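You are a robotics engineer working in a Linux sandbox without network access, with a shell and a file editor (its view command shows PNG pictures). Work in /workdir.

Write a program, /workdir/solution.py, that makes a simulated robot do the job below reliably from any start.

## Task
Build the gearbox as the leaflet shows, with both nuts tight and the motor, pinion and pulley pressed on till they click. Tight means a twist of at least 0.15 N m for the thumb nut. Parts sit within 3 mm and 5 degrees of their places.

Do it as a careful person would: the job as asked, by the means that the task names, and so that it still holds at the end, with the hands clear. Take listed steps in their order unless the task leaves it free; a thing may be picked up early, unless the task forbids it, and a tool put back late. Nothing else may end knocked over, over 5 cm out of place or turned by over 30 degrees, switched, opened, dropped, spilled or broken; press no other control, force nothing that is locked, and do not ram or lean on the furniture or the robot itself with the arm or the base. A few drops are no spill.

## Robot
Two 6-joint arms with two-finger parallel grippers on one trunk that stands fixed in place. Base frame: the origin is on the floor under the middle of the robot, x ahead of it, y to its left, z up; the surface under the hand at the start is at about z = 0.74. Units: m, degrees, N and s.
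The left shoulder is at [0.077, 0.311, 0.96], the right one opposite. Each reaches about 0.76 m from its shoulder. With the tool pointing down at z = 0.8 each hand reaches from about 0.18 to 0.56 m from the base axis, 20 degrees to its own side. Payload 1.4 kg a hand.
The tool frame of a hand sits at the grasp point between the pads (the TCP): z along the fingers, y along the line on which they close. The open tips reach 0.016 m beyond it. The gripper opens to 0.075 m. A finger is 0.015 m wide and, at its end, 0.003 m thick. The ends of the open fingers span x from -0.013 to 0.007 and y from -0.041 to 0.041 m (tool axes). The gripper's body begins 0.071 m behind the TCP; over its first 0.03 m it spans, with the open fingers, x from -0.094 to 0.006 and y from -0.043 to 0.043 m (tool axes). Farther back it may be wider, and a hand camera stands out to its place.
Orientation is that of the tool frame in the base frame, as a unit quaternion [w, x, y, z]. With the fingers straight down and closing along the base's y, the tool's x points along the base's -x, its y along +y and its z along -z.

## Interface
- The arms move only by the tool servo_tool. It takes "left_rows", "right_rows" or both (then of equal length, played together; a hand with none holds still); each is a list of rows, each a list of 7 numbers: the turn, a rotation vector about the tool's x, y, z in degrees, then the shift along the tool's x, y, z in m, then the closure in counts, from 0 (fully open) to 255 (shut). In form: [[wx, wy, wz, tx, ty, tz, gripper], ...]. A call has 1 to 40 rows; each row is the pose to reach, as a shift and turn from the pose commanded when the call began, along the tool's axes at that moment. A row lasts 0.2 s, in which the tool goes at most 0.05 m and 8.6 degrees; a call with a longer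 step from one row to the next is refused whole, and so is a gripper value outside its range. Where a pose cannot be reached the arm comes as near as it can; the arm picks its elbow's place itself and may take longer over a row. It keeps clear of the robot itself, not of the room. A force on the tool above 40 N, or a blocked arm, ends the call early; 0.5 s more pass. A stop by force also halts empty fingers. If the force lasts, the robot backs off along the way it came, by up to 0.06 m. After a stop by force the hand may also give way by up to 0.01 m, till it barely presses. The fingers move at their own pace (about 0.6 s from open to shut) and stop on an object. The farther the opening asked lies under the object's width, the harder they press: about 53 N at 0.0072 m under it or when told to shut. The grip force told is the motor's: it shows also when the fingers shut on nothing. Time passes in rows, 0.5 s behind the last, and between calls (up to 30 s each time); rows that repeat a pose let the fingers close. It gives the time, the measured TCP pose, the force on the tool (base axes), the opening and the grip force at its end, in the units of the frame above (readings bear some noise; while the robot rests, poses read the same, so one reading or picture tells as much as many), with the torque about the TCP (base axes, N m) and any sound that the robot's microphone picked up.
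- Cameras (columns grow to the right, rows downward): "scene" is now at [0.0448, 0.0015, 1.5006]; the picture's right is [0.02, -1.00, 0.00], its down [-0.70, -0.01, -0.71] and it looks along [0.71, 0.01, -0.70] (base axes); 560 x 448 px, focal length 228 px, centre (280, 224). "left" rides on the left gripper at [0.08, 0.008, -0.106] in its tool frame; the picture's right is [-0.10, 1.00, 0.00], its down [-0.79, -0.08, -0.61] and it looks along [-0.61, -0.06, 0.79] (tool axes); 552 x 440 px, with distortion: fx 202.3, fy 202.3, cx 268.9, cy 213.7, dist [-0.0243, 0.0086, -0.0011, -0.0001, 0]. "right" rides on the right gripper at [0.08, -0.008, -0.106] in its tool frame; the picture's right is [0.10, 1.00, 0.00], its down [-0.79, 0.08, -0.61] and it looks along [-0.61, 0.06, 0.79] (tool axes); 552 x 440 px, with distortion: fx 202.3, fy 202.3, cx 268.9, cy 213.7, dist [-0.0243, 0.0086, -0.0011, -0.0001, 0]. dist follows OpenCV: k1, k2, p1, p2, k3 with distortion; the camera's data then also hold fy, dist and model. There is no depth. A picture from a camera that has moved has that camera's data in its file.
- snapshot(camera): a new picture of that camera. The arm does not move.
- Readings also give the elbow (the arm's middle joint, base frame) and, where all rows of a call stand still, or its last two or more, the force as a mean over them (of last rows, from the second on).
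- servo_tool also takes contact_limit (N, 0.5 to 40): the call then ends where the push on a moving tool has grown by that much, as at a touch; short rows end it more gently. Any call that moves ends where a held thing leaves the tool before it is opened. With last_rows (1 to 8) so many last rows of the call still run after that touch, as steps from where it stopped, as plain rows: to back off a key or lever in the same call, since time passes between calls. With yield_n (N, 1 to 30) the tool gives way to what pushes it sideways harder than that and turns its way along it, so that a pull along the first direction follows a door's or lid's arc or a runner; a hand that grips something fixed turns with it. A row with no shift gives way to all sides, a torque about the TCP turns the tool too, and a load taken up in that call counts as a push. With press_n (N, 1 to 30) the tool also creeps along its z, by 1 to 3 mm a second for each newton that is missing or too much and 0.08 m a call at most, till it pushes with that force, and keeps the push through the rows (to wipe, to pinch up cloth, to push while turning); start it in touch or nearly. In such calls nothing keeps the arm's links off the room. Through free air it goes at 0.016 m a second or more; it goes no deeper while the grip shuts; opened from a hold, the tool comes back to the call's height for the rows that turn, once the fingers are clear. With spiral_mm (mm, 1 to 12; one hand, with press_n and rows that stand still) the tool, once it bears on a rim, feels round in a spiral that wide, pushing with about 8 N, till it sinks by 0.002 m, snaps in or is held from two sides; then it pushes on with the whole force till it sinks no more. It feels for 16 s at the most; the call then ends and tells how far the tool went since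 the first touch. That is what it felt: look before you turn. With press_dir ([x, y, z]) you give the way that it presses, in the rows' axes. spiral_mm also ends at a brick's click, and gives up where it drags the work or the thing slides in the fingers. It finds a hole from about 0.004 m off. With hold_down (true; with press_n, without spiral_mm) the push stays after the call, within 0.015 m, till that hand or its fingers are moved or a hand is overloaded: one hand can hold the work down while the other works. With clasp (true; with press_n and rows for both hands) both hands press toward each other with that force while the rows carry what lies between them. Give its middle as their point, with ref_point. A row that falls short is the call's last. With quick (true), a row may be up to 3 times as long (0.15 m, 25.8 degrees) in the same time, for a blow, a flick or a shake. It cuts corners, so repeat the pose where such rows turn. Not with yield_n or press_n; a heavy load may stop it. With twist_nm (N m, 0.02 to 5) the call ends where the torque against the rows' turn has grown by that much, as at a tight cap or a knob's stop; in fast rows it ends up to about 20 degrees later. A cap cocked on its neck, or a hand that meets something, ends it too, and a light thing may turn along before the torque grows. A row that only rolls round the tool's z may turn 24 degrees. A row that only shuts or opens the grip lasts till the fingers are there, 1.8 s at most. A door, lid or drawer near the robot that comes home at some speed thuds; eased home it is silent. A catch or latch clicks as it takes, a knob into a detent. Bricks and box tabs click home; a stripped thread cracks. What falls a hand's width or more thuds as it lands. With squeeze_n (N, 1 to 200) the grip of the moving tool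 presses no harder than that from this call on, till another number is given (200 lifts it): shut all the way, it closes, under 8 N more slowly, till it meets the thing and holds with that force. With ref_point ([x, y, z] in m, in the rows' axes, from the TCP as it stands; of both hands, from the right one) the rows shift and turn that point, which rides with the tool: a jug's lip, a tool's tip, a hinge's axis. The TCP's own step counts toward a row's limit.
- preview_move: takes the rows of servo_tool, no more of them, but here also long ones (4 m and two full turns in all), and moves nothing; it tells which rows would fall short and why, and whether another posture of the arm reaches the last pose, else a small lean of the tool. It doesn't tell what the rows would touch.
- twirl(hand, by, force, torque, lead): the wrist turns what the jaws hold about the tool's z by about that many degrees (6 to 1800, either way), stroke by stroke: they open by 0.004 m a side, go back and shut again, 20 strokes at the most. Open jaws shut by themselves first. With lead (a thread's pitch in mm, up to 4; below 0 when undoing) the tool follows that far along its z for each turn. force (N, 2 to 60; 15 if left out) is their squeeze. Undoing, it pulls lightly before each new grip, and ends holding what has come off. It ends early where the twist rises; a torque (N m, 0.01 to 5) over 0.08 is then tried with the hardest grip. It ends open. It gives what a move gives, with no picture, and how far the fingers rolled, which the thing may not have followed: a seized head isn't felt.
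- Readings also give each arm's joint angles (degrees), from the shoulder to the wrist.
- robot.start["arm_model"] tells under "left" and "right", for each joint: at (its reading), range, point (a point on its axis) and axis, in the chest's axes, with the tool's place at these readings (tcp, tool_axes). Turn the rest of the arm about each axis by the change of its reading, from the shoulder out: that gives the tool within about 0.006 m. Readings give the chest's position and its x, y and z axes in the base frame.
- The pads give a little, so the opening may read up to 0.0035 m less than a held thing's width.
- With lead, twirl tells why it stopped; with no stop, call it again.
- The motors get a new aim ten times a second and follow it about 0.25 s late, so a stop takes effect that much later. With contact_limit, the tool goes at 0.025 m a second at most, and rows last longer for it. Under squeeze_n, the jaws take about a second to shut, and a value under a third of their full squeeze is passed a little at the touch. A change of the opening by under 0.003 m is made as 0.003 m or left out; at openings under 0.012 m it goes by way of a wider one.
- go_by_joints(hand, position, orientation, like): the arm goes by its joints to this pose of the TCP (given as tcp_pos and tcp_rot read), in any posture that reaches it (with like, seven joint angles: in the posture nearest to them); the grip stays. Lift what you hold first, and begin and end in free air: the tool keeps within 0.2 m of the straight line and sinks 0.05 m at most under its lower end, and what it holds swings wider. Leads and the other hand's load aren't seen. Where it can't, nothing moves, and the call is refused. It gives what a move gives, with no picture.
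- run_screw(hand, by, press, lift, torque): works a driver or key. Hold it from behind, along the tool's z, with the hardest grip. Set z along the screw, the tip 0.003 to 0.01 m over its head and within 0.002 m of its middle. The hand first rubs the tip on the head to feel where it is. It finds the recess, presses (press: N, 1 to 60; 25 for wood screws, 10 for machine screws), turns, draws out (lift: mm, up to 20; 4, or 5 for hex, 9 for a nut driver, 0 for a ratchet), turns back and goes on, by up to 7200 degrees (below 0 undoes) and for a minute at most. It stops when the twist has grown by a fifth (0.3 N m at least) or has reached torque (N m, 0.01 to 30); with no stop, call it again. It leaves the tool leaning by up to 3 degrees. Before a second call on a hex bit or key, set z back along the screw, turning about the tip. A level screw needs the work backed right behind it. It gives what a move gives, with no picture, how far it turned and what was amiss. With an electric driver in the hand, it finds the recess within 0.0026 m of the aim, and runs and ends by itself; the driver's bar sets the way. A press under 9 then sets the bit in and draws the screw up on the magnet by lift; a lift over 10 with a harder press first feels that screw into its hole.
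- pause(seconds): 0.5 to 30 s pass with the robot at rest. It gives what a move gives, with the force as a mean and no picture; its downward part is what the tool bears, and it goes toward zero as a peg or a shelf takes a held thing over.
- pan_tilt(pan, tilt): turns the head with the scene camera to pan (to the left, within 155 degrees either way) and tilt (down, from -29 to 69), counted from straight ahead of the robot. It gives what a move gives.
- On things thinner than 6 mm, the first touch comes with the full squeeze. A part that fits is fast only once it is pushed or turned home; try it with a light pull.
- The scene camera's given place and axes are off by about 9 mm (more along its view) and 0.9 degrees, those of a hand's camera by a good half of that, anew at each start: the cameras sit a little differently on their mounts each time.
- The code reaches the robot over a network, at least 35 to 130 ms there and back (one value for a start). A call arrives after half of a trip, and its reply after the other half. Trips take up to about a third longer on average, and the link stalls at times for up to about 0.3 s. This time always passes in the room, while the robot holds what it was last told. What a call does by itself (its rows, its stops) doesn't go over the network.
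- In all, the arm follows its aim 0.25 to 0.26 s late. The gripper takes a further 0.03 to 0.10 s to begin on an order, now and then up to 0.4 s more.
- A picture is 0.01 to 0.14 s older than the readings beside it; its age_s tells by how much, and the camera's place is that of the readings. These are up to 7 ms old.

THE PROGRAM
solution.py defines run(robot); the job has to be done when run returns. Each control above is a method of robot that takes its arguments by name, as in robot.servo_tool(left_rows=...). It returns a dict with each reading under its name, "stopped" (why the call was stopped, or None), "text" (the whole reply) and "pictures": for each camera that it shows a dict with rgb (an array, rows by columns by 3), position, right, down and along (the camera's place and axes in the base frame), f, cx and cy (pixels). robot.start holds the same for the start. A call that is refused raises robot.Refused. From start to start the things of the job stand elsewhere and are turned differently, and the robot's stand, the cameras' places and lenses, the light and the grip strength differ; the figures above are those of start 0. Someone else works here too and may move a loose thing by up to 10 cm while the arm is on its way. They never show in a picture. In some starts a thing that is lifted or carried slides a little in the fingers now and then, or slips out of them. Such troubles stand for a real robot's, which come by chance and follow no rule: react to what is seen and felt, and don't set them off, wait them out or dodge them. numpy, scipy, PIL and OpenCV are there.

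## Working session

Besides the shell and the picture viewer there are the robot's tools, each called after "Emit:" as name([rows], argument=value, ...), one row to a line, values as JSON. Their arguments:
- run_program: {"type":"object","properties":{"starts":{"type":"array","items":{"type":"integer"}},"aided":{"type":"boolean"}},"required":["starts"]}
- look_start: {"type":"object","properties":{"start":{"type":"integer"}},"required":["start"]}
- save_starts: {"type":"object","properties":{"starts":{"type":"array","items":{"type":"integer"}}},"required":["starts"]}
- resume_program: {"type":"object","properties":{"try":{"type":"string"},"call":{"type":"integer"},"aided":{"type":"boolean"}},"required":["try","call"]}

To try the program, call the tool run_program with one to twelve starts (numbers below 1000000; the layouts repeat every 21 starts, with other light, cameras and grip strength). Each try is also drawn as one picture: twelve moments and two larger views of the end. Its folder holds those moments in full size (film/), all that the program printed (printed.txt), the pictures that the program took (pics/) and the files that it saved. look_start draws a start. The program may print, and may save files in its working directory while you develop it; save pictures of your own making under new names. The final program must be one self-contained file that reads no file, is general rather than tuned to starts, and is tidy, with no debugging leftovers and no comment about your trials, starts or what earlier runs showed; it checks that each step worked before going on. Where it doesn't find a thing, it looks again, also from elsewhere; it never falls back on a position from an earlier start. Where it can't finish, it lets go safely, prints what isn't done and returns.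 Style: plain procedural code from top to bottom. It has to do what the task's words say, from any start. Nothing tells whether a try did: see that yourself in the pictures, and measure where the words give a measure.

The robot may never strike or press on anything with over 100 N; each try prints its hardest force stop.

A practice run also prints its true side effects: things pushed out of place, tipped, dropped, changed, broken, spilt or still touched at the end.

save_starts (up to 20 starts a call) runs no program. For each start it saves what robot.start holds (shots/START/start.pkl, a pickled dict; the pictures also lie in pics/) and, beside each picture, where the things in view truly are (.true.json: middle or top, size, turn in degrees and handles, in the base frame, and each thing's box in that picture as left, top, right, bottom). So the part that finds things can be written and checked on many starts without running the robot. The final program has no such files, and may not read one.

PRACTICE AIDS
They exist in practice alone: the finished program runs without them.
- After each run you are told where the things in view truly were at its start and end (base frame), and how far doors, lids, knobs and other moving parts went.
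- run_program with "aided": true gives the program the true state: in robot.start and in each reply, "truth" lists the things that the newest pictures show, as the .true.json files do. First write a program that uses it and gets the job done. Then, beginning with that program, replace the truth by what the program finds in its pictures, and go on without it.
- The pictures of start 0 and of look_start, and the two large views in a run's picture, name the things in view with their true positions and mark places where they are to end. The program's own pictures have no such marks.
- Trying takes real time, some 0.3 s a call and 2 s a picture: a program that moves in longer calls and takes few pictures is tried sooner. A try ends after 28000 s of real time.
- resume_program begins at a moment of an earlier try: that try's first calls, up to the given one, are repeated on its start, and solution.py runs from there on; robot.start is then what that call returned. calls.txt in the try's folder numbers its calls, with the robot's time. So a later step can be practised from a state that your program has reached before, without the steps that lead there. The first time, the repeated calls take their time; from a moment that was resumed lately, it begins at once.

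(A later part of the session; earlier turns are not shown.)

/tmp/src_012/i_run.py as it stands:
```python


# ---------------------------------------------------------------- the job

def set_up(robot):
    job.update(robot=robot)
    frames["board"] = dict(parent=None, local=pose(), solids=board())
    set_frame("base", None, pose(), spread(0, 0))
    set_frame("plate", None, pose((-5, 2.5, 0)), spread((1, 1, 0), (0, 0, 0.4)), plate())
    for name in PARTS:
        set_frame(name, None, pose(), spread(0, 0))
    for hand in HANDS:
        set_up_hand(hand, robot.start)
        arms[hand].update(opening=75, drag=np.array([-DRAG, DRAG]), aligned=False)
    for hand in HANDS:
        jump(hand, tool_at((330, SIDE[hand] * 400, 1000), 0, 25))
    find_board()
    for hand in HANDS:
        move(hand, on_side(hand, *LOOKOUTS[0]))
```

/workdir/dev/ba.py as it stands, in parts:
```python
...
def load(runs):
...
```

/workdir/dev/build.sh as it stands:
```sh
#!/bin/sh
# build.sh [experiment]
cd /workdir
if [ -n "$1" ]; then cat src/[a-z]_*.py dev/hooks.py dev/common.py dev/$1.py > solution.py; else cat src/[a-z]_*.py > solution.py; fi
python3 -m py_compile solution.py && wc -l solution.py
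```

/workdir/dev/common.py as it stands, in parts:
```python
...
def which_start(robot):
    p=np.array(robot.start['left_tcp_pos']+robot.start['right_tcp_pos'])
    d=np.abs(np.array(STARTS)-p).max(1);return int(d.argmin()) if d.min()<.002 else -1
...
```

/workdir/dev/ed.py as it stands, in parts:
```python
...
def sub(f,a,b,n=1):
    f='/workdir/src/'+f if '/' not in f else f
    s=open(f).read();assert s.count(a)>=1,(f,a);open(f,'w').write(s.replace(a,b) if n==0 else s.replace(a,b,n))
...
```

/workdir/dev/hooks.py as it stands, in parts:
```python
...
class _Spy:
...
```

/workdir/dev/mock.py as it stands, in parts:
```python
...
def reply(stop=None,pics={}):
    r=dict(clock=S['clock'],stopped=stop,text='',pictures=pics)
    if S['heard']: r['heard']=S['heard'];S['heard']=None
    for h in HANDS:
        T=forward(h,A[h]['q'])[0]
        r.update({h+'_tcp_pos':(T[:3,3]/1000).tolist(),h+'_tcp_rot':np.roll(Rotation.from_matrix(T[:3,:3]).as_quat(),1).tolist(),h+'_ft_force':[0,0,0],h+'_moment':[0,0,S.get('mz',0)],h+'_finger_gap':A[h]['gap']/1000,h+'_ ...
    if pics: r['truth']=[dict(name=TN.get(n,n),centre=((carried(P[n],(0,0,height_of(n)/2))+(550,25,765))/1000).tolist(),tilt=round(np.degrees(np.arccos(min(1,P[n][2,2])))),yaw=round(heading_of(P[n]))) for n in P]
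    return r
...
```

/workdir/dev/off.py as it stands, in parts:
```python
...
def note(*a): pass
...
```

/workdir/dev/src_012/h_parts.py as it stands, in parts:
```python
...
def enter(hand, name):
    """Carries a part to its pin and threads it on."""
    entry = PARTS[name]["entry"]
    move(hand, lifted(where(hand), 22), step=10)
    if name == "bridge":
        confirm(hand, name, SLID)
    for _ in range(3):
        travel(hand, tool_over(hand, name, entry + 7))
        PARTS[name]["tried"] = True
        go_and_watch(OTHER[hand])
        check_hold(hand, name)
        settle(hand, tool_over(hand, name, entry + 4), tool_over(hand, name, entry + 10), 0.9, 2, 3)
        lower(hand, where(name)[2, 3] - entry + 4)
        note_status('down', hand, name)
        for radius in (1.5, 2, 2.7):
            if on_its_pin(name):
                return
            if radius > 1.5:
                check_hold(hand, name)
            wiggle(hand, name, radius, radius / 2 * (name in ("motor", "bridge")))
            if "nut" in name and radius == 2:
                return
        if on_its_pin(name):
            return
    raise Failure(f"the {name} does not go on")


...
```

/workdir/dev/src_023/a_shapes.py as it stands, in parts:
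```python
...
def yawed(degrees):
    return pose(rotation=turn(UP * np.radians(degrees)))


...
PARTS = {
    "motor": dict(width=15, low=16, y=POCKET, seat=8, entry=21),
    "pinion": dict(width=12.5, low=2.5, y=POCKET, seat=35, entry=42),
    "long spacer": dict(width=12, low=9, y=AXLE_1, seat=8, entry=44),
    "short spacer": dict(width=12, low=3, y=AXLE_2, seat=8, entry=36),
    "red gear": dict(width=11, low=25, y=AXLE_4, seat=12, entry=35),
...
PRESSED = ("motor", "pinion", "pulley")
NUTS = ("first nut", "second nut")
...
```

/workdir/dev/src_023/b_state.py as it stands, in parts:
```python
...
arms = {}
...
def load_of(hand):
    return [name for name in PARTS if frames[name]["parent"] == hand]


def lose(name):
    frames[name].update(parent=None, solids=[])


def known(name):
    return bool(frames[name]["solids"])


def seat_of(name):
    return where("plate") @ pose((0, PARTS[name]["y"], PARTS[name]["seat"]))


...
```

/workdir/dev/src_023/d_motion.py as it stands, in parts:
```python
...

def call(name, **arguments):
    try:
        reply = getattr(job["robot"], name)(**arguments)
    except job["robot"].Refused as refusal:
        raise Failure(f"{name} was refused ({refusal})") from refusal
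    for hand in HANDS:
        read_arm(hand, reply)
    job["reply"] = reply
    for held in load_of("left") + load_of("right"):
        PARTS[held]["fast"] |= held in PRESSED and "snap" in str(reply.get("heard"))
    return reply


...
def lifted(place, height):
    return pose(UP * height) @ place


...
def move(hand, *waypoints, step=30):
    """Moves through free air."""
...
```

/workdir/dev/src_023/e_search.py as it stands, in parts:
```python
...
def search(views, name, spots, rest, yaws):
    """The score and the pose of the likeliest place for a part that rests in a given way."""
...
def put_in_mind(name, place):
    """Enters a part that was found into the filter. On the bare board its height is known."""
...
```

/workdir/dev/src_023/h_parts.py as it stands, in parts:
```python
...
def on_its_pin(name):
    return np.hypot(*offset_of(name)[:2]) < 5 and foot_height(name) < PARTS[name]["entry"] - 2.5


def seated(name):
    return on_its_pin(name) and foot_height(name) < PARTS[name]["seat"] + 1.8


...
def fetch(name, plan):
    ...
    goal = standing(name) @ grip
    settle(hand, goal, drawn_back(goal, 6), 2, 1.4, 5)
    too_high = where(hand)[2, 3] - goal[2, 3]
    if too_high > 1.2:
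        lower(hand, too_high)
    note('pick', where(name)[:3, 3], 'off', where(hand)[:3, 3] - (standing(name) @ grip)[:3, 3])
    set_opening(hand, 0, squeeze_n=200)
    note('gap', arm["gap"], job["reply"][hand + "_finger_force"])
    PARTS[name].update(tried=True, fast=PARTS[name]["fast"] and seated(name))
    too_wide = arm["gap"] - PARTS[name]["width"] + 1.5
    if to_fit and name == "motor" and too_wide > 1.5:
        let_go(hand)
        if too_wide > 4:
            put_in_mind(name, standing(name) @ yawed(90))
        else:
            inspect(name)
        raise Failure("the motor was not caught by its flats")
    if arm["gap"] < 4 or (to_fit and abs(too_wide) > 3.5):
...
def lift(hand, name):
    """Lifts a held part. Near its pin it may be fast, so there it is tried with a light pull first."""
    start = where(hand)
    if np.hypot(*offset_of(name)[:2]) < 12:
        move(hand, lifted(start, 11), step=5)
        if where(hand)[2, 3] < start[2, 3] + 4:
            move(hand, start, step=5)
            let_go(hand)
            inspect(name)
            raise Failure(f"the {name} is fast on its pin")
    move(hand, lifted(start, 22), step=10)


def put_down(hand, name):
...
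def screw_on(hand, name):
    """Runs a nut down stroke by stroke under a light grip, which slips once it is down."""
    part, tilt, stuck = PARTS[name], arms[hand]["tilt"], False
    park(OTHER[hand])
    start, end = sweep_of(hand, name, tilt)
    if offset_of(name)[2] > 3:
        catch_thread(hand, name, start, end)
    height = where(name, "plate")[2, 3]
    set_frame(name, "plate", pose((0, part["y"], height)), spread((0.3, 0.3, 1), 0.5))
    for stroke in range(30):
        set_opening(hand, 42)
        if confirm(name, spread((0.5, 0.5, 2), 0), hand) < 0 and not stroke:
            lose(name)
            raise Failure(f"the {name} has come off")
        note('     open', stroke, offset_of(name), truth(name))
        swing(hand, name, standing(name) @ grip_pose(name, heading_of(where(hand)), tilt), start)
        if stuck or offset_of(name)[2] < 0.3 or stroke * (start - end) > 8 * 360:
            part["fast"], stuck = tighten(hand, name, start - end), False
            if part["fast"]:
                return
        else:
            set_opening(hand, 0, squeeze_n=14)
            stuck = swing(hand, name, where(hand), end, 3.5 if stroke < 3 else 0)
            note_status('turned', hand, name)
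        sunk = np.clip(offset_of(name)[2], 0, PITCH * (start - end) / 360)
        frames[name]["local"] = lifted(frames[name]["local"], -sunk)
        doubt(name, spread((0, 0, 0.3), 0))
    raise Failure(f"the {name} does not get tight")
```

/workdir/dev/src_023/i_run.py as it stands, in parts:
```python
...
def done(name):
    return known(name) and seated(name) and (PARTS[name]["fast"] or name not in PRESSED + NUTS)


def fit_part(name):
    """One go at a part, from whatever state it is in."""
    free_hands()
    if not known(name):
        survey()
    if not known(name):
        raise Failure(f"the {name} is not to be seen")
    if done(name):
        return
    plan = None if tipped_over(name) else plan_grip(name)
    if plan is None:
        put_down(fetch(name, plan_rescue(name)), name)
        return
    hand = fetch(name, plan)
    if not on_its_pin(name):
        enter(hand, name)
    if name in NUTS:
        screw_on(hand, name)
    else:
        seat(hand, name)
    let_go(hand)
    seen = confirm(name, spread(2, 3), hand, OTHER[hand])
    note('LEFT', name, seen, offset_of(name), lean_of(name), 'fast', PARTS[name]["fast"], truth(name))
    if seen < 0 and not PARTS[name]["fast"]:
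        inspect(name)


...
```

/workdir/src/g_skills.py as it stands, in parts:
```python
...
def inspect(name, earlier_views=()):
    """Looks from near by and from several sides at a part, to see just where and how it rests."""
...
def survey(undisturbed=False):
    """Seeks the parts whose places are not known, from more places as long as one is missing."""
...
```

```bash
cd /workdir; for s in 19 37 26; do echo "## $s"; awk '/===== motor/{f=1} f' runs/027_start$s/dev.txt | grep  "=====\|held\|LEFT\|HEARD\|FAIL\|STOP\|inspect\|press 38\|refit\|pick" | sed 's/ lead .*//' | cut -c1-190 | head -40; done
```

```text
## 19
[21 52 70] ===== motor left tilt 26 180.0 -90 True
[27 70 83] pick [-95.31 164.74  -0.  ] off [1.07 1.15 0.67]
[32 78 97]    held [[0.87, 46.0], [0.69, 31.0]] [ 2.41  2.38 19.81] tilt [-0.04  0.5 ] yaw -89.7 in hand [10.02  0.01 28.27] 25.3 err [ 0.29 -0.41  0.81] tilt 0 yaw -90.0
[43 96 154] STOP stopped in row 5 (left hand): the arm was blocked (hand on something outside); the commanded pose is now the measured one []
[43 97 154]    press 38 [-0.84 -0.54  0.24] F [-1.9, 0.5, 3.5] M [-0.01, 0.01, -0.04]
[48 103 182]    refit motor 0.68 [ 0.3  0.2 -0.1]
[48 103 182]    held [[0.62, 18.0], [0.57, 10.0]] [-0.11 -0.12  1.27] tilt [0.05 0.34] yaw -90.2 in hand [10.19  0.03 28.15] 25.0 err [-0.22  0.04  0.27] tilt 1 yaw -90.0
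[55 116 232] STOP stopped in row 5 (left hand): the arm was blocked (hand on something outside); the commanded pose is now the measured one []
[56 118 237] STOP stopped in row 4 (left hand): the arm was blocked (hand on something outside); the commanded pose is now the measured one []
[56 119 237]    press 38 [-0.25  0.21  1.08] F [-6.7, 1.7, 2.6] M [-0.03, -0.01, 0.02]
[61 125 265]    refit motor 0.76 [-0.3  0.1  0.5]
[61 125 265]    held [[0.49, 18.0], [0.38, 8.0]] [-0.1  -0.79  0.97] tilt [ 0.37 -4.1 ] yaw -89.7 in hand [ 9.9   0.16 28.6 ] 28.9 err [ 0.88 -0.98 -0.07] tilt 1 yaw -90.0
[66 136 309] HEARD snap
[67 138 314] HEARD pop
[71 144 337]    held [[0.83, 12.0], [0.7, 13.0]] [ 0.36 -1.13  1.91] tilt [-0.31 -1.1 ] yaw -90.3 in hand [10.04  0.19 28.69] 29.3 err [ 0.13 -1.44 -0.09] tilt 2 yaw -91.0
[75 148 349]    refit motor 0.80 [0.1 1.1 0. ]
[75 148 349] LEFT motor 1 [ 0.28 -1.1   1.94] [-0.43 -1.37] fast True err [-0.01 -1.5   0.93] tilt 0 yaw -89.0
[75 148 349] ===== motor left tilt 42 -0.0 -90 True
[81 157 356]    refit motor 0.81 [0.2 2.1 0. ]
[83 160 359]    refit motor 0.77 [-0.2 -0.4  0. ]
[83 160 359] pick [-4.95 63.79  9.91] off [ 0.09 -0.43  0.68]
[89 170 397] HEARD snap
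[94 178 427]    refit motor 0.65 [ 2.5 -0.2 -2.2]
[94 178 427]    held [[0.62, 14.0], [0.6, 16.0]] [-0.06 -1.98  1.17] tilt [0.03 0.35] yaw -90.1 in hand [16.51  0.03 28.86] 43.4 err [ 0.73 -1.87  1.17] tilt 0 yaw -90.0
[98 183 434]    refit motor 0.72 [0.4 2.  0.7]
[98 183 434] LEFT motor 1 [-0.09 -1.74  0.56] [ 0.06 -0.72] fast True err [-0.31 -1.95  0.56] tilt 0 yaw -90.0
[98 183 436] ===== pinion left tilt 26 -20.0 -20 True
[105 198 447] pick [-35.2  165.19   8.06] off [ 0.32  0.42 -0.02]
[110 204 458]    held [[0.87, 25.0], [0.91, 21.0]] [ 0.89  1.37 14.11] tilt [ 0.39 -0.33] yaw -20.1 in hand [ 6.2  -0.03 18.76] 26.4 err [0.67 0.31 0.11] tilt 0 yaw -90.0
[119 217 490]    held [[0.96, 25.0], [0.91, 20.0]] [ 0.26 -0.31  1.22] tilt [ 0.19 -0.06] yaw -20.0 in hand [ 6.2  -0.04 18.79] 26.7 err [ 0.01 -0.36  0.22] tilt 1 yaw -89.0
[123 222 511]    held [[0.96, 25.0], [0.9, 19.0]] [ 0.17 -0.27  1.58] tilt [ 0.25 -0.02] yaw -19.9 in hand [ 6.26 -0.05 18.75] 27.2 err [ 0.91 -0.33  0.58] tilt 1 yaw -89.0
[127 226 530]    held [[0.97, 25.0], [0.95, 19.0]] [ 0.21 -0.26  1.31] tilt [ 0.95 -0.21] yaw -20.1 in hand [ 6.25 -0.05 18.66] 28.1 err [-0.   -0.34  0.31] tilt 1 yaw -89.0
[131 230 535] LEFT pinion 1 [-0.35 -0.03  1.1 ] [ 1.79 -0.57] fast False err [ 0.5  -0.15  0.1 ] tilt 0 yaw -93.0
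[131 230 537] ===== pinion left tilt 31 -10.0 -30 True
[138 242 547] pick [-5.76 64.88 36.07] off [ 0.76 -0.85 -0.38]
[140 244 556] HEARD snap
[143 246 564]    held [[0.8, 28.0], [0.64, 19.0]] [-0.31  0.04 -0.16] tilt [-0.23 -0.12] yaw -30.1 in hand [ 7.55 -0.02 18.01] 33.3 err [ 0.35 -0.07 -0.16] tilt 1 yaw -107.0
[147 250 570] LEFT pinion 1 [-0.2   0.05 -0.11] [ 0.2  -0.38] fast True err [-0.51 -0.09 -0.11] tilt 0 yaw -109.0
## 37
[21 52 71] ===== motor left tilt 26 -0.0 -90 True
[27 71 85] pick [-95.04 164.4   -0.  ] off [ 0.86 -1.21  0.31]
[32 80 96]    held [[0.84, 66.0], [0.62, 33.0]] [ 1.26  0.63 19.45] tilt [0.07 1.01] yaw -89.9 in hand [12.92 -0.07 26.49] 25.3 err [ 0.19 -0.21  0.45] tilt 0 yaw -89.0
[44 100 165] STOP stopped in row 6 (left hand): the arm was blocked (hand on something outside); the commanded pose is now the measured one []
[45 101 170] STOP stopped in row 4 (left hand): the arm was blocked (hand on something outside); the commanded pose is now the measured one []
[45 103 170]    press 38 [-1.3  -0.98  1.37] F [-10.3, 3.7, 2.6] M [-0.06, 0.04, -0.01]
[50 109 201]    held [[0.76, 28.0], [0.73, 14.0]] [-0.13 -0.09  1.77] tilt [ 0.23 -0.16] yaw -90.3 in hand [13.12 -0.06 26.32] 25.1 err [-0.18 -0.26 -0.23] tilt 1 yaw -90.0
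[57 122 261] STOP stopped in row 5 (left hand): the arm was blocked (hand on something outside); the commanded pose is now the measured one []
[58 124 266] STOP stopped in row 4 (left hand): the arm was blocked (hand on something outside); the commanded pose is now the measured one []
[58 125 266]    press 38 [-0.32  0.06  1.67] F [-9.9, 2.7, 1.8] M [-0.04, -0.04, 0.02]
[63 131 298]    refit motor 0.71 [-2.8 -0.1  0.1]
[63 131 298]    held [[0.75, 31.0], [0.52, 14.0]] [-0.14  0.02  1.83] tilt [ 0.08 -0.25] yaw -90.2 in hand [13.3  -0.05 26.16] 25.2 err [-0.23 -0.18 -0.17] tilt 1 yaw -90.0
[70 145 354] STOP stopped in row 5 (left hand): the arm was blocked (hand on something outside); the commanded pose is now the measured one []
[71 146 359] STOP stopped in row 4 (left hand): the arm was blocked (hand on something outside); the commanded pose is now the measured one []
[71 148 359]    press 38 [-0.44 -0.19  1.7 ] F [-10.5, 2.1, 0.8] M [-0.1, -0.02, 0.0]
[76 154 389]    refit motor 0.64 [-0.7 -0.  -1.6]
[76 154 389]    held [[0.66, 32.0], [0.73, 14.0]] [-0.21  0.02  1.83] tilt [0.01 0.03] yaw -90.0 in hand [13.36 -0.04 26.03] 25.2 err [-0.33 -0.11 -0.17] tilt 1 yaw -89.0
[80 158 400] LEFT motor 1 [-0.38  0.3   1.74] [-0.12 -0.15] fast False err [0.45 0.11 0.74] tilt 0 yaw -90.0
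[80 158 401] ===== motor left tilt 36 -0.0 -90 True
[88 170 408] pick [-5.49 65.07  9.85] off [ 0.05  0.72 -0.03]
[96 182 458] HEARD snap
[101 191 483]    held [[0.7, 18.0], [0.7, 18.0]] [-0.22  0.03  0.07] tilt [ 0.51 -0.54] yaw -89.8 in hand [14.55  0.03 30.25] 36.8 err [-0.26 -0.26  0.07] tilt 0 yaw -90.0
[105 196 491] LEFT motor 1 [-0.25  0.27  1.34] [ 0.29 -0.91] fast True err [ 0.63 -0.13  1.34] tilt 0 yaw -90.0
[105 196 493] ===== pinion left tilt 26 -20.0 -30 True
[111 209 503] pick [-34.92 165.04   7.99] off [ 0.47 -0.08  0.12]
[116 215 515]    held [[0.83, 25.0], [0.88, 18.0]] [ 0.76  2.8  14.06] tilt [-0.26  0.  ] yaw -30.0 in hand [ 5.6   0.   17.61] 25.8 err [0.5  0.65 0.06] tilt 0 yaw -99.0
[123 224 543]    held [[0.86, 25.0], [0.73, 18.0]] [-0.11 -0.08  1.26] tilt [-0.17 -0.02] yaw -30.2 in hand [ 5.9  -0.01 17.55] 25.7 err [-0.38 -0.23  0.26] tilt 0 yaw -99.0
[127 229 564]    held [[0.9, 24.0], [0.83, 18.0]] [-0.33 -0.04  1.25] tilt [ 0.1  -0.05] yaw -30.0 in hand [ 5.98 -0.02 17.54] 25.8 err [ 0.42 -0.19  0.25] tilt 0 yaw -99.0
[131 234 584]    held [[0.86, 25.0], [0.78, 18.0]] [-0.21 -0.07  1.19] tilt [ 0.2 -0.1] yaw -30.1 in hand [ 6.01 -0.03 17.49] 26.0 err [-0.46  0.76  0.19] tilt 0 yaw -99.0
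[135 238 590] LEFT pinion 1 [-0.27 -0.09  1.36] [ 1.13 -0.62] fast False err [ 0.55 -0.31  0.36] tilt 0 yaw -99.0
[135 238 592] ===== pinion left tilt 31 -10.0 -30 True
[139 246 598] pick [-5.64 64.75 36.27] off [-0.97  0.75 -1.35]
[145 256 634] HEARD snap
[150 263 659]    refit pinion 0.36 [-0.1  0.2  0.7]
[150 263 659]    held [[0.44, 20.0], [0.46, 11.0]] [-0.46  0.25  0.45] tilt [ 0.2  -0.62] yaw -29.7 in hand [ 4.07  0.   17.23] 32.8 err [0.26 0.04 0.45] tilt 2 yaw -118.0
[154 268 667] LEFT pinion 1 [-0.46  0.16  0.09] [ 1.53 -1.21] fast True err [ 0.38 -0.1   0.09] tilt 0 yaw -118.0
## 26
[23 57 77] ===== motor left tilt 36 -0.0 -90 True
[27 71 88]    refit motor 0.82 [-0.4 -1.  -0. ]
[33 82 94] pick [-95.23 163.44  -0.  ] off [1.28 0.22 1.03]
[38 89 108]    held [[0.93, 55.0], [0.72, 38.0]] [-0.14  0.34 29.15] tilt [-1.19  1.1 ] yaw -90.2 in hand [13.16 -0.01 26.68] 35.2 err [-0.56 -0.34  0.14] tilt 2 yaw -90.0
[50 110 175] STOP stopped in row 5 (left hand): the arm was blocked (hand on something outside); the commanded pose is now the measured one []
[51 111 182] STOP stopped in row 4 (left hand): the arm was blocked (hand on something outside); the commanded pose is now the measured one []
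[51 112 182]    press 38 [-4.91 -0.94 -1.45] F [2.1, 0.6, 2.4] M [-0.11, -0.09, -0.05]
[56 118 211]    refit motor 0.87 [-0.2 -0.  -1.5]
[56 118 211]    held [[0.83, 16.0], [0.45, 13.0]] [0.31 0.38 3.07] tilt [-0.07 -1.29] yaw -90.2 in hand [13.3  -0.03 24.93] 36.2 err [0.15 0.06 1.07] tilt 2 yaw -90.0
[63 132 268] STOP stopped in row 5 (left hand): the arm was blocked (hand on something outside); the commanded pose is now the measured one []
[64 133 272] STOP stopped in row 4 (left hand): the arm was blocked (hand on something outside); the commanded pose is now the measured one []
[64 134 272]    press 38 [-4.81 -0.64 -0.23] F [0.2, 0.2, 3.1] M [-0.09, -0.07, -0.05]
[69 140 300]    held [[1.0, 16.0], [0.61, 16.0]] [0.2  0.44 2.94] tilt [ 0.13 -0.32] yaw -90.1 in hand [13.38 -0.02 24.93] 36.2 err [0.09 0.43 1.94] tilt 1 yaw -90.0
[76 153 351] STOP stopped in row 4 (left hand): the arm was blocked (hand on something outside); the commanded pose is now the measured one []
[77 155 356] STOP stopped in row 4 (left hand): the arm was blocked (hand on something outside); the commanded pose is now the measured one []
[77 156 356]    press 38 [-4.13 -0.79  0.12] F [0.8, 0.3, 3.3] M [-0.07, -0.1, -0.04]
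[82 162 382]    held [[0.91, 16.0], [0.79, 15.0]] [ 0.24 -0.08  2.99] tilt [-0.11 -0.18] yaw -90.1 in hand [13.3  -0.01 24.91] 35.9 err [ 0.07 -0.03  1.99] tilt 1 yaw -90.0
[86 166 396] LEFT motor 1 [0.28 0.18 1.57] [-0.19  0.05] fast False err [0.07 0.3  0.57] tilt 0 yaw -89.0
[86 166 396] ===== motor left tilt 48 -0.0 -90 True
[92 175 408]    refit motor 0.69 [ 0.7 -3.9  0. ]
[96 181 423]    refit motor 0.52 [ 0.3 -2.1  0. ]
[97 185 437] pick [-4.87 65.31  9.52] off [-0.72 -0.08  0.48]
[103 194 476] HEARD snap
[108 202 504]    held [[0.54, 9.0], [0.82, 23.0]] [0.32 0.23 0.41] tilt [ 0.35 -0.41] yaw -90.0 in hand [14.75  0.02 28.26] 48.6 err [0.31 1.2  0.41] tilt 0 yaw -90.0
[112 206 511]    refit motor 0.67 [0.1 0.1 0. ]
[112 206 511] LEFT motor 1 [0.2  0.42 1.13] [ 0.19 -1.16] fast True err [0.15 1.16 1.13] tilt 0 yaw -90.0
[112 206 513] ===== pinion left tilt 26 -20.0 -30 True
[118 221 523] pick [-34.75 165.06   7.96] off [-0.61 -1.14 -1.12]
[123 228 538]    refit pinion 0.72 [ 0.6  0.  -1.1]
[123 228 538]    held [[0.81, 24.0], [0.45, 18.0]] [ 2.47  3.76 12.67] tilt [ 0.17 -0.15] yaw -29.8 in hand [ 5.28  0.01 17.85] 25.6 err [ 0.39 -0.2   0.67] tilt 1 yaw -99.0
[131 240 572]    held [[0.76, 24.0], [0.85, 18.0]] [-0.23 -0.    1.51] tilt [-0.09  0.03] yaw -30.3 in hand [ 5.62  0.02 17.34] 25.4 err [-0.33  0.03  0.51] tilt 0 yaw -99.0
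[135 245 594]    held [[0.78, 26.0], [0.94, 16.0]] [-0.2   0.01  1.59] tilt [0.02 0.09] yaw -30.1 in hand [ 5.71  0.   17.22] 25.4 err [-0.3   0.03  0.59] tilt 1 yaw -99.0
[139 250 613]    held [[0.78, 27.0], [0.94, 15.0]] [-0.24 -0.1   1.57] tilt [ 0.29 -0.03] yaw -30.0 in hand [ 5.8  -0.   17.28] 25.6 err [-0.33 -0.1   0.57] tilt 1 yaw -99.0
[143 254 620] LEFT pinion 1 [-0.25 -0.13  1.53] [ 1.49 -0.55] fast False err [-0.24 -0.18  0.53] tilt 0 yaw -99.0
[143 254 622] ===== pinion left tilt 31 -10.0 -30 True
[147 262 628] pick [-5.51 64.92 36.42] off [-0.7   0.96 -0.27]
[151 270 658] HEARD snap
[156 276 684]    refit pinion 0.53 [-0.3 -0.   0.9]
[156 276 684]    held [[0.76, 21.0], [0.48, 11.0]] [-0.38  0.1   0.16] tilt [ 0.7  -0.81] yaw -29.9 in hand [ 4.39 -0.01 18.06] 34.9 err [0.55 0.   0.16] tilt 2 yaw -117.0
[160 281 693] LEFT pinion 1 [-0.47 -0.01  0.07] [ 1.72 -1.32] fast True err [-0.45 -0.15  0.06] tilt 0 yaw -118.0
```

```bash
cd /workdir; cat runs/*/dev.txt | grep HEARD | sed 's/^\[[^]]*\] //' | sort | uniq -c; grep -l "HEARD.*pop" runs/*/dev.txt; grep -B6 -A3 "HEARD pop" runs/027_start19/dev.txt | cut -c1-220; python3 - <<'E'
import pickle,glob,collections
C=collections.Counter()
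for f in glob.glob('/workdir/runs/0[12]*/log.pkl'):
    h=open(f,'rb')
    while True:
        try: n,k,r,_=pickle.load(h)
        except Exception: break
        if r.get('heard'): C[n,str(r['heard'])]+=1
print(C)
E
grep -h "LEFT \(motor\|pinion\|pulley\)" runs/0[12]*/dev.txt | python3 -c "
import sys,re,collections,numpy as np
D=collections.defaultdict(list)
for l in sys.stdin:
    m=re.search(r'LEFT (\w+) (\S+) \[([^\]]*)\] \[([^\]]*)\] fast True',l)
    if m:
        z=float(m.group(3).split()[2]);t=np.hypot(*map(float,m.group(4).split()))
        D[m.group(1)].append(z+np.radians(t)*{'motor':10,'pinion':6.6,'pulley':17.8}[m.group(1)])
for k,v in D.items(): print(k,len(v),np.round(np.sort(v)[-10:],2))
"
```

```text
      1 HEARD pop
    134 HEARD snap
      3 HEARD thud
runs/027_start19/dev.txt
[61 125 265]    held [[0.49, 18.0], [0.38, 8.0]] [-0.1  -0.79  0.97] tilt [ 0.37 -4.1 ] yaw -89.7 in hand [ 9.9   0.16 28.6 ] 28.9 err [ 0.88 -0.98 -0.07] tilt 1 yaw -90.0
[62 130 279]    wiggle [0.07 0.5  1.21] F [-3.4, 1.7, 7.7] M [0.0, -0.06, 0.0] lead [-0.27  0.87  1.61 -0.4  -0.05 -0.  ] gap 13.8 58.9
[64 135 301]    press 9 [0.05 1.56 0.02] F [5.0, -1.7, 12.8] M [-0.02, -0.01, 0.03] lead [-0.25  3.1   2.02  1.04  1.12  0.22] gap 13.8 59.1
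[65 136 305]    press 14 [-1.24  2.94 -1.53] F [-6.0, -0.1, 16.4] M [-0.05, -0.09, -0.01] lead [-0.17  4.8   2.94  1.7   2.31  0.16] gap 13.8 58.5
[66 136 309] HEARD snap
[66 138 309]    press 19 [-1.94  3.32 -2.96] F [-1.3, -0.6, 19.9] M [0.01, 0.02, -0.03] lead [-0.18  6.48  3.91  2.52  3.44  0.04] gap 13.8 58.3
[67 138 314] HEARD pop
[67 139 314]    watch (array([-143.93,  -43.32,   62.14]), np.float64(-35.0))
[71 144 337]    held [[0.83, 12.0], [0.7, 13.0]] [ 0.36 -1.13  1.91] tilt [-0.31 -1.1 ] yaw -90.3 in hand [10.04  0.19 28.69] 29.3 err [ 0.13 -1.44 -0.09] tilt 2 yaw -91.0
[75 148 349]    refit motor 0.80 [0.1 1.1 0. ]
Counter({('servo_tool', 'snap'): 138, ('servo_tool', 'thud'): 3, ('servo_tool', 'pop'): 1})
motor 47 [1.02 1.03 1.07 1.08 1.14 1.3  1.34 1.51 2.08 2.19]
pinion 45 [0.16 0.17 0.17 0.18 0.19 0.19 0.24 0.28 0.31 0.32]
pulley 36 [ 0.44  0.45  0.45  0.48  0.48  0.49  0.5   0.52  0.55 94.17]
```

```bash
cd /workdir; cp -r src dev/src_027; cat dev/ed.py; python3 - <<'E'
import sys; sys.path.insert(0,'dev')
from ed import *
sub('a_shapes.py','"motor": dict(width=15, low=16,','"motor": dict(width=15, low=18,')
sub('d_motion.py','''    for held in load_of("left") + load_of("right"):
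        PARTS[held]["fast"] |= held in PRESSED and "snap" in str(reply.get("heard"))
''','''    snap, pop = (str(reply.get("heard")).rfind(sound) for sound in ("snap", "pop"))
    for held in load_of("left") + load_of("right"):
        if held in PRESSED and snap != pop:
            PARTS[held]["fast"] = snap > pop
''')
sub('d_motion.py','''def call(name, **arguments):
''','''def call(name, **arguments):
    """Calls a control and takes in its reply. A push fit snaps when it takes and pops when it parts."""
''')
sub('h_parts.py','''    PARTS[name].update(tried=True, fast=PARTS[name]["fast"] and seated(name))
''','''    PARTS[name]["tried"] = True
''')
sub('h_parts.py','''    move(hand, lifted(start, 22), step=10)
''','''    move(hand, lifted(start, 22), step=10)
    PARTS[name]["fast"] = False
''')
sub('h_parts.py','''    part, tilt, stuck = PARTS[name], arms[hand]["tilt"], False
''','''    part, tilt, stuck = PARTS[name], arms[hand]["tilt"], False
    part["fast"] = False
''')
sub('i_run.py','''    return known(name) and seated(name) and (PARTS[name]["fast"] or name not in PRESSED + NUTS)
''','''    """Whether a part is home. A click tells that better than its height in a picture does."""
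    placed = known(name) and (on_its_pin(name) if name in PRESSED else seated(name))
    return placed and (PARTS[name]["fast"] or name not in PRESSED + NUTS)
''')
E
grep -n '"fast"' src/*.py
```

```text
import re
def sub(f,a,b,n=1):
    f='/workdir/src/'+f if '/' not in f else f
    s=open(f).read();assert s.count(a)>=1,(f,a);open(f,'w').write(s.replace(a,b) if n==0 else s.replace(a,b,n))
def func(f,name,new):
    f='/workdir/src/'+f if '/' not in f else f
    s=open(f).read();i=s.index('def %s('%name);m=re.search(r'\n\n\n(?=\S)',s[i:]);j=i+m.start() if m else len(s.rstrip())
    new=new.strip('\n')
    open(f,'w').write(s[:i]+new+s[j:] if new else s[:i].rstrip('\n')+s[j:])
src/d_motion.py:27:            PARTS[held]["fast"] = snap > pop
src/h_parts.py:131:    PARTS[name]["fast"] = False
src/h_parts.py:212:        if PARTS[name]["fast"]:
src/h_parts.py:227:        if name in PRESSED and not part["fast"] and offset_of(name)[2] < 4:
src/h_parts.py:232:        if (part["fast"] if name in PRESSED else seated(name)) or not degrees:
src/h_parts.py:285:    part["fast"] = False
src/h_parts.py:300:            part["fast"], stuck = tighten(hand, name, start - end), False
src/h_parts.py:301:            if part["fast"]:
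src/i_run.py:14:        part.update({"tried": False, "fast": False, "missed at": np.inf})
src/i_run.py:46:    return placed and (PARTS[name]["fast"] or name not in PRESSED + NUTS)
src/i_run.py:71:    note('LEFT', name, seen, offset_of(name), lean_of(name), 'fast', PARTS[name]["fast"], truth(name))
src/i_run.py:72:    if seen < 0 and not PARTS[name]["fast"]:
```

```bash
cd /workdir; python3 - <<'E'
import sys; sys.path.insert(0,'dev')
from ed import *
sub('i_run.py','''        survey()
    if not known(name):
        raise''','''        survey()
    if not known(name) and PARTS[name]["tried"]:
        # On its pin a part may show too badly to be found; there the fingers will tell.
        put_in_mind(name, lifted(seat_of(name), 2) @ yawed(90 * (name == "motor")))
    if not known(name):
        raise''')
E
cat > dev/x9.py <<'E'
_run=run
_fit_part=fit_part;_press=press;_goes={}
def fit_part(name):
    _goes[name]=_goes.get(name,0)+1
    if _goes[name]>5: raise SystemExit
    _fit_part(name)
    if _goes[name]==1:
        inspect(name);lose(name)
def press(hand,name):
    if _goes[name]>1: _press(hand,name)
_build=build
def build(name):
    return name in ('motor','pinion') and _build(name)
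def run(robot):
    k=which_start(robot);robot=_Spy(robot);note('start',k)
    try: _run(robot)
    except SystemExit: note('gave up')
    except Exception: note(_tb.format_exc());raise
    note(_W)
E
sh dev/build.sh x9; cat dev/snap.py dev/st.py
```

```text
2237 solution.py
# snap.py RUN : replays a run's own solution.py on its log and keeps the state at the start of some functions
import sys,glob,pickle,os,copy,numpy as np
from PIL import Image
d=glob.glob(f'/workdir/runs/{sys.argv[1]}')[0]
L=[];f=open(d+'/log.pkl','rb')
while True:
    try:L.append(pickle.load(f))
    except EOFError:break
os.makedirs('/tmp/rp'+sys.argv[1],exist_ok=True);os.chdir('/tmp/rp'+sys.argv[1])
G={'__name__':'x'};exec(compile(open(d+'/solution.py').read(),'sol','exec'),G)
files={c:sorted(glob.glob(f'{d}/pics/*_{c}.png'),key=lambda f:int(os.path.basename(f).split('_')[0]))[1:] for c in('left','right','scene')}
files={c:sorted(glob.glob(f'{d}/pics/*_{c}.png'),key=lambda f:int(os.path.basename(f).split('_')[0]))[-sum(c in x[2].get('pictures',{}) for x in L[1:]):] for c in files} if 'def restore' in open(d+'/solution.py').read() else files
PIC={};ST=[]
class R:
    class Refused(Exception):pass
    start=L[0][2];i=0
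    def __getattr__(s,n):
        def f(**k):
            R.i+=1;assert R.i<R.stop;m,kk,r,_=L[R.i];assert m==n,(R.i,m,n)
            r=dict(r);r.pop('wall',0)
            for c in list(r.get('pictures',{})):
                PIC[R.i]=files[c].pop(0);r['pictures']=dict(r['pictures']);r['pictures'][c]=dict(r['pictures'][c],rgb=np.array(Image.open(PIC[R.i]).convert('RGB')))
            return r
        return f
def wrap(n):
    g=G[n]
    def w(*a,**k):
        fr={x:dict(y,solids=list(y['solids'])) for x,y in G['frames'].items()}
        ST.append((n,R.i+1,a if n!='inspect' else a[:1],fr,G['belief']['covariance'].astype(np.float64).copy(),copy.deepcopy(G['arms']),copy.deepcopy(G['PARTS'])))
        return g(*a,**k)
    G[n]=w
for n in('fit_part','put_down','inspect','travel','survey','look','confirm'): wrap(n)
R.stop=int(sys.argv[2]) if len(sys.argv)>2 else 10**9
try:G['run'](R())
except BaseException as e:print(repr(e))
pickle.dump((ST,PIC),open(d+'/states.pkl','wb'));print(sys.argv[1],len(ST),R.i,len(L))
# loads a kept state into the current src
import os;os.environ.setdefault('SRC','a-i')
from off import *
import off
exec(open('/workdir/dev/common.py').read().split('def note_status')[0])
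off.truth=truth;off.lean_of=lean_of;off.note=lambda *a:print('  ',*a);off.note_misses=lambda *a:0
_C={}
def load(run,kind,index):
    if run not in _C: _C.clear();_C[run]=pickle.load(open(f'/workdir/runs/{run}/states.pkl','rb'))+(read_log(run),)
    ST,PIC,L=_C[run]
    n,i,a,fr,cov,ar,pa=next(s for s in ST if s[0]==kind and s[1]>=index)
    frames.clear();frames.update({x:dict(y,solids=list(y['solids'])) for x,y in fr.items()});belief['covariance']=cov.copy()
    for h in HANDS:
        if len(frames[h]['errors'])==12:
            e=frames[h]['slot'].stop;c=belief['covariance'];c=np.insert(np.insert(c,[e]*3,0,0),[e]*3,0,1);belief['covariance']=c
            for f in frames.values():
                if 'slot' in f and f['slot'].start>=e: f['slot']=slice(f['slot'].start+3,f['slot'].stop+3)
            frames[h].update(slot=slice(e-12,e+3),errors=np.r_[frames[h]['errors'],0,0,0])
    import copy;arms.clear();arms.update(copy.deepcopy(ar))
    for k in PARTS: PARTS[k].update(tried=pa[k]['tried'],fast=pa[k]['fast'])
    job['reply']=L[i-1][2];job['i']=i
    def tp(c):
        j=next(j for j in range(job['i'],len(L)) if L[j][0]=='snapshot' and L[j][1]['camera']==c);r=L[j][2];job['i']=j+1
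        for h in HANDS: read_arm(h,next(L[m][2] for m in range(j,-1,-1) if L[m][0]!='snapshot'))
        job['truth']=r.get('truth',[])
        return dict(r['pictures'][c],rgb=np.array(Image.open(PIC[j]).convert('RGB')))
    off.take_picture=tp;off.call=lambda *a,**k:0
    return i,a
```

Emit:
run_program(starts=[55,14,37,26], aided=true)

```text
start 55: the program ran to its end; ended at 391 s after 186 calls; force stops 0; side effects: none; picture: runs/028_start55/film.png
truly, at the start (base frame, m): white double gear middle [0.547, 0.27, 0.772], turned -90.0 degrees; yellow double gear middle [0.629, 0.27, 0.772], turned -90.0 degrees; blue double gear middle [0.465, 0.27, 0.772], turned -90.0 degrees; red output gear middle [0.465, -0.22, 0.79], turned -90.0 degrees; long spacer middle [0.575, 0.19, 0.774], turned -90.0 degrees; short spacer middle [0.635, 0.19, 0.77], turned -90.0 degrees; pillar sleeve middle [0.575, -0.145, 0.785], turned -90.0 degrees; pillar sleeve middle [0.635, -0.145, 0.785], turned -90.0 degrees; bridge bar middle [0.65, 0.028, 0.777], turned -90.0 degrees; gearbox motor middle [0.455, 0.19, 0.782], turned -90.0 degrees; pinion gear middle [0.515, 0.19, 0.778], turned -90.0 degrees; thumb nut middle [0.455, -0.145, 0.772], turned -90.0 degrees; thumb nut middle [0.515, -0.145, 0.772], turned -90.0 degrees; output pulley middle [0.56, -0.22, 0.771], turned -90.0 degrees
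truly, at the end (base frame, m): white double gear middle [0.547, 0.27, 0.772], turned -90.0 degrees; yellow double gear middle [0.629, 0.27, 0.772], turned -90.0 degrees; blue double gear middle [0.465, 0.27, 0.772], turned -90.0 degrees; red output gear middle [0.465, -0.22, 0.79], turned -90.0 degrees; long spacer middle [0.575, 0.19, 0.774], turned -90.0 degrees; short spacer middle [0.635, 0.19, 0.77], turned -90.0 degrees; pillar sleeve middle [0.575, -0.145, 0.785], turned -90.0 degrees; pillar sleeve middle [0.635, -0.145, 0.785], turned -90.0 degrees; bridge bar middle [0.65, 0.028, 0.777], turned -90.0 degrees; gearbox motor middle [0.545, 0.091, 0.79], turned -90.0 degrees; pinion gear middle [0.545, 0.091, 0.805], turned -80.0 degrees; thumb nut middle [0.455, -0.145, 0.772], turned -90.0 degrees; thumb nut middle [0.515, -0.145, 0.772], turned -90.0 degrees; output pulley middle [0.56, -0.22, 0.771], turned -90.0 degrees; gearbox plate middle [0.545, 0.028, 0.797], turned -90.0 degrees; gearbox board middle [0.55, 0.025, 0.759], turned -90.0 degrees
Not done: long spacer, short spacer, red gear, blue gear, yellow gear, white gear, first sleeve, second sleeve, bridge, first nut, second nut, pulley.

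start 14: the program ran to its end; ended at 357 s after 166 calls; force stops 0; side effects: none; picture: runs/028_start14/film.png
truly, at the start (base frame, m): white double gear middle [0.547, 0.27, 0.772], turned -90.0 degrees; yellow double gear middle [0.629, 0.27, 0.772], turned -90.0 degrees; blue double gear middle [0.465, 0.27, 0.772], turned -90.0 degrees; red output gear middle [0.465, -0.22, 0.79], turned -90.0 degrees; long spacer middle [0.575, 0.19, 0.774], turned -90.0 degrees; short spacer middle [0.635, 0.19, 0.77], turned -90.0 degrees; pillar sleeve middle [0.575, -0.145, 0.785], turned -90.0 degrees; pillar sleeve middle [0.635, -0.145, 0.785], turned -90.0 degrees; bridge bar middle [0.65, 0.028, 0.777], turned -90.0 degrees; gearbox motor middle [0.455, 0.19, 0.782], turned -90.0 degrees; pinion gear middle [0.515, 0.19, 0.778], turned -90.0 degrees; thumb nut middle [0.455, -0.145, 0.772], turned -90.0 degrees; thumb nut middle [0.515, -0.145, 0.772], turned -90.0 degrees; output pulley middle [0.56, -0.22, 0.771], turned -90.0 degrees
truly, at the end (base frame, m): white double gear middle [0.547, 0.27, 0.772], turned -90.0 degrees; yellow double gear middle [0.629, 0.27, 0.772], turned -90.0 degrees; blue double gear middle [0.465, 0.27, 0.772], turned -90.0 degrees; red output gear middle [0.465, -0.22, 0.79], turned -90.0 degrees; long spacer middle [0.575, 0.19, 0.774], turned -90.0 degrees; short spacer middle [0.635, 0.19, 0.77], turned -90.0 degrees; pillar sleeve middle [0.575, -0.145, 0.785], turned -90.0 degrees; pillar sleeve middle [0.635, -0.145, 0.785], turned -90.0 degrees; bridge bar middle [0.65, 0.028, 0.777], turned -90.0 degrees; gearbox motor middle [0.544, 0.09, 0.79], turned -91.0 degrees; pinion gear middle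 [0.544, 0.09, 0.805], turned -100.0 degrees; thumb nut middle [0.455, -0.145, 0.772], turned -90.0 degrees; thumb nut middle [0.515, -0.145, 0.772], turned -90.0 degrees; output pulley middle [0.56, -0.22, 0.771], turned -90.0 degrees; gearbox plate middle [0.545, 0.028, 0.797], turned -90.0 degrees; gearbox board middle [0.55, 0.025, 0.759], turned -90.0 degrees
Not done: long spacer, short spacer, red gear, blue gear, yellow gear, white gear, first sleeve, second sleeve, bridge, first nut, second nut, pulley.

start 37: the program ran to its end; ended at 422 s after 211 calls; force stops 0; side effects: none; picture: runs/028_start37/film.png
truly, at the start (base frame, m): white double gear middle [0.547, 0.27, 0.772], turned -90.0 degrees; yellow double gear middle [0.629, 0.27, 0.772], turned -90.0 degrees; blue double gear middle [0.465, 0.27, 0.772], turned -90.0 degrees; red output gear middle [0.465, -0.22, 0.79], turned -90.0 degrees; long spacer middle [0.575, 0.19, 0.774], turned -90.0 degrees; pillar sleeve middle [0.575, -0.145, 0.785], turned -90.0 degrees; pillar sleeve middle [0.635, -0.145, 0.785], turned -90.0 degrees; bridge bar middle [0.65, 0.027, 0.777], turned -90.0 degrees; gearbox motor middle [0.455, 0.19, 0.782], turned -90.0 degrees; pinion gear middle [0.515, 0.19, 0.778], turned -90.0 degrees; thumb nut middle [0.455, -0.145, 0.772], turned -90.0 degrees; thumb nut middle [0.515, -0.145, 0.772], turned -90.0 degrees; output pulley middle [0.56, -0.22, 0.771], turned -90.0 degrees; gearbox plate middle [0.545, 0.028, 0.797], turned -90.0 degrees; gearbox board middle [0.55, 0.025, 0.759], turned -90.0 degrees
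truly, at the end (base frame, m): white double gear middle [0.547, 0.27, 0.772], turned -90.0 degrees; yellow double gear middle [0.629, 0.27, 0.772], turned -90.0 degrees; blue double gear middle [0.465, 0.27, 0.772], turned -90.0 degrees; red output gear middle [0.465, -0.22, 0.79], turned -90.0 degrees; long spacer middle [0.575, 0.19, 0.774], turned -90.0 degrees; short spacer middle [0.635, 0.19, 0.77], turned -90.0 degrees; pillar sleeve middle [0.575, -0.145, 0.785], turned -90.0 degrees; pillar sleeve middle [0.635, -0.145, 0.785], turned -90.0 degrees; bridge bar middle [0.65, 0.027, 0.777], turned -90.0 degrees; gearbox motor middle [0.545, 0.09, 0.79], turned -89.0 degrees; pinion gear middle [0.545, 0.09, 0.805], turned -118.0 degrees; thumb nut middle [0.455, -0.145, 0.772], turned -90.0 degrees; thumb nut middle [0.515, -0.145, 0.772], turned -90.0 degrees; output pulley middle [0.56, -0.22, 0.771], turned -90.0 degrees; gearbox plate middle [0.545, 0.028, 0.797], turned -90.0 degrees; gearbox board middle [0.55, 0.025, 0.759], turned -90.0 degrees
Not done: long spacer, short spacer, red gear, blue gear, yellow gear, white gear, first sleeve, second sleeve, bridge, first nut, second nut, pulley.

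start 26: the program ran to its end; ended at 399 s after 190 calls; force stops 0; side effects: none; picture: runs/028_start26/film.png
truly, at the start (base frame, m): white double gear middle [0.547, 0.27, 0.772], turned -90.0 degrees; yellow double gear middle [0.629, 0.27, 0.772], turned -90.0 degrees; blue double gear middle [0.465, 0.27, 0.772], turned -90.0 degrees; red output gear middle [0.465, -0.22, 0.79], turned -90.0 degrees; long spacer middle [0.575, 0.19, 0.774], turned -90.0 degrees; short spacer middle [0.635, 0.19, 0.77], turned -90.0 degrees; pillar sleeve middle [0.575, -0.145, 0.785], turned -90.0 degrees; pillar sleeve middle [0.635, -0.145, 0.785], turned -90.0 degrees; bridge bar middle [0.65, 0.027, 0.777], turned -90.0 degrees; gearbox motor middle [0.455, 0.19, 0.782], turned -90.0 degrees; pinion gear middle [0.515, 0.19, 0.778], turned -90.0 degrees; thumb nut middle [0.455, -0.145, 0.772], turned -90.0 degrees; thumb nut middle [0.515, -0.145, 0.772], turned -90.0 degrees; output pulley middle [0.56, -0.22, 0.771], turned -90.0 degrees
truly, at the end (base frame, m): white double gear middle [0.547, 0.27, 0.772], turned -90.0 degrees; yellow double gear middle [0.629, 0.27, 0.772], turned -90.0 degrees; blue double gear middle [0.465, 0.27, 0.772], turned -90.0 degrees; red output gear middle [0.465, -0.22, 0.79], turned -90.0 degrees; long spacer middle [0.575, 0.19, 0.774], turned -90.0 degrees; short spacer middle [0.635, 0.19, 0.77], turned -90.0 degrees; pillar sleeve middle [0.575, -0.145, 0.785], turned -90.0 degrees; pillar sleeve middle [0.635, -0.145, 0.785], turned -90.0 degrees; bridge bar middle [0.65, 0.027, 0.777], turned -90.0 degrees; gearbox motor middle [0.544, 0.091, 0.79], turned -90.0 degrees; pinion gear middle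 [0.544, 0.091, 0.805], turned -118.0 degrees; thumb nut middle [0.455, -0.145, 0.772], turned -90.0 degrees; thumb nut middle [0.515, -0.145, 0.772], turned -90.0 degrees; output pulley middle [0.56, -0.22, 0.771], turned -90.0 degrees; gearbox plate middle [0.544, 0.028, 0.797], turned -90.0 degrees; gearbox board middle [0.55, 0.025, 0.759], turned -90.0 degrees
Not done: long spacer, short spacer, red gear, blue gear, yellow gear, white gear, first sleeve, second sleeve, bridge, first nut, second nut, pulley.
```

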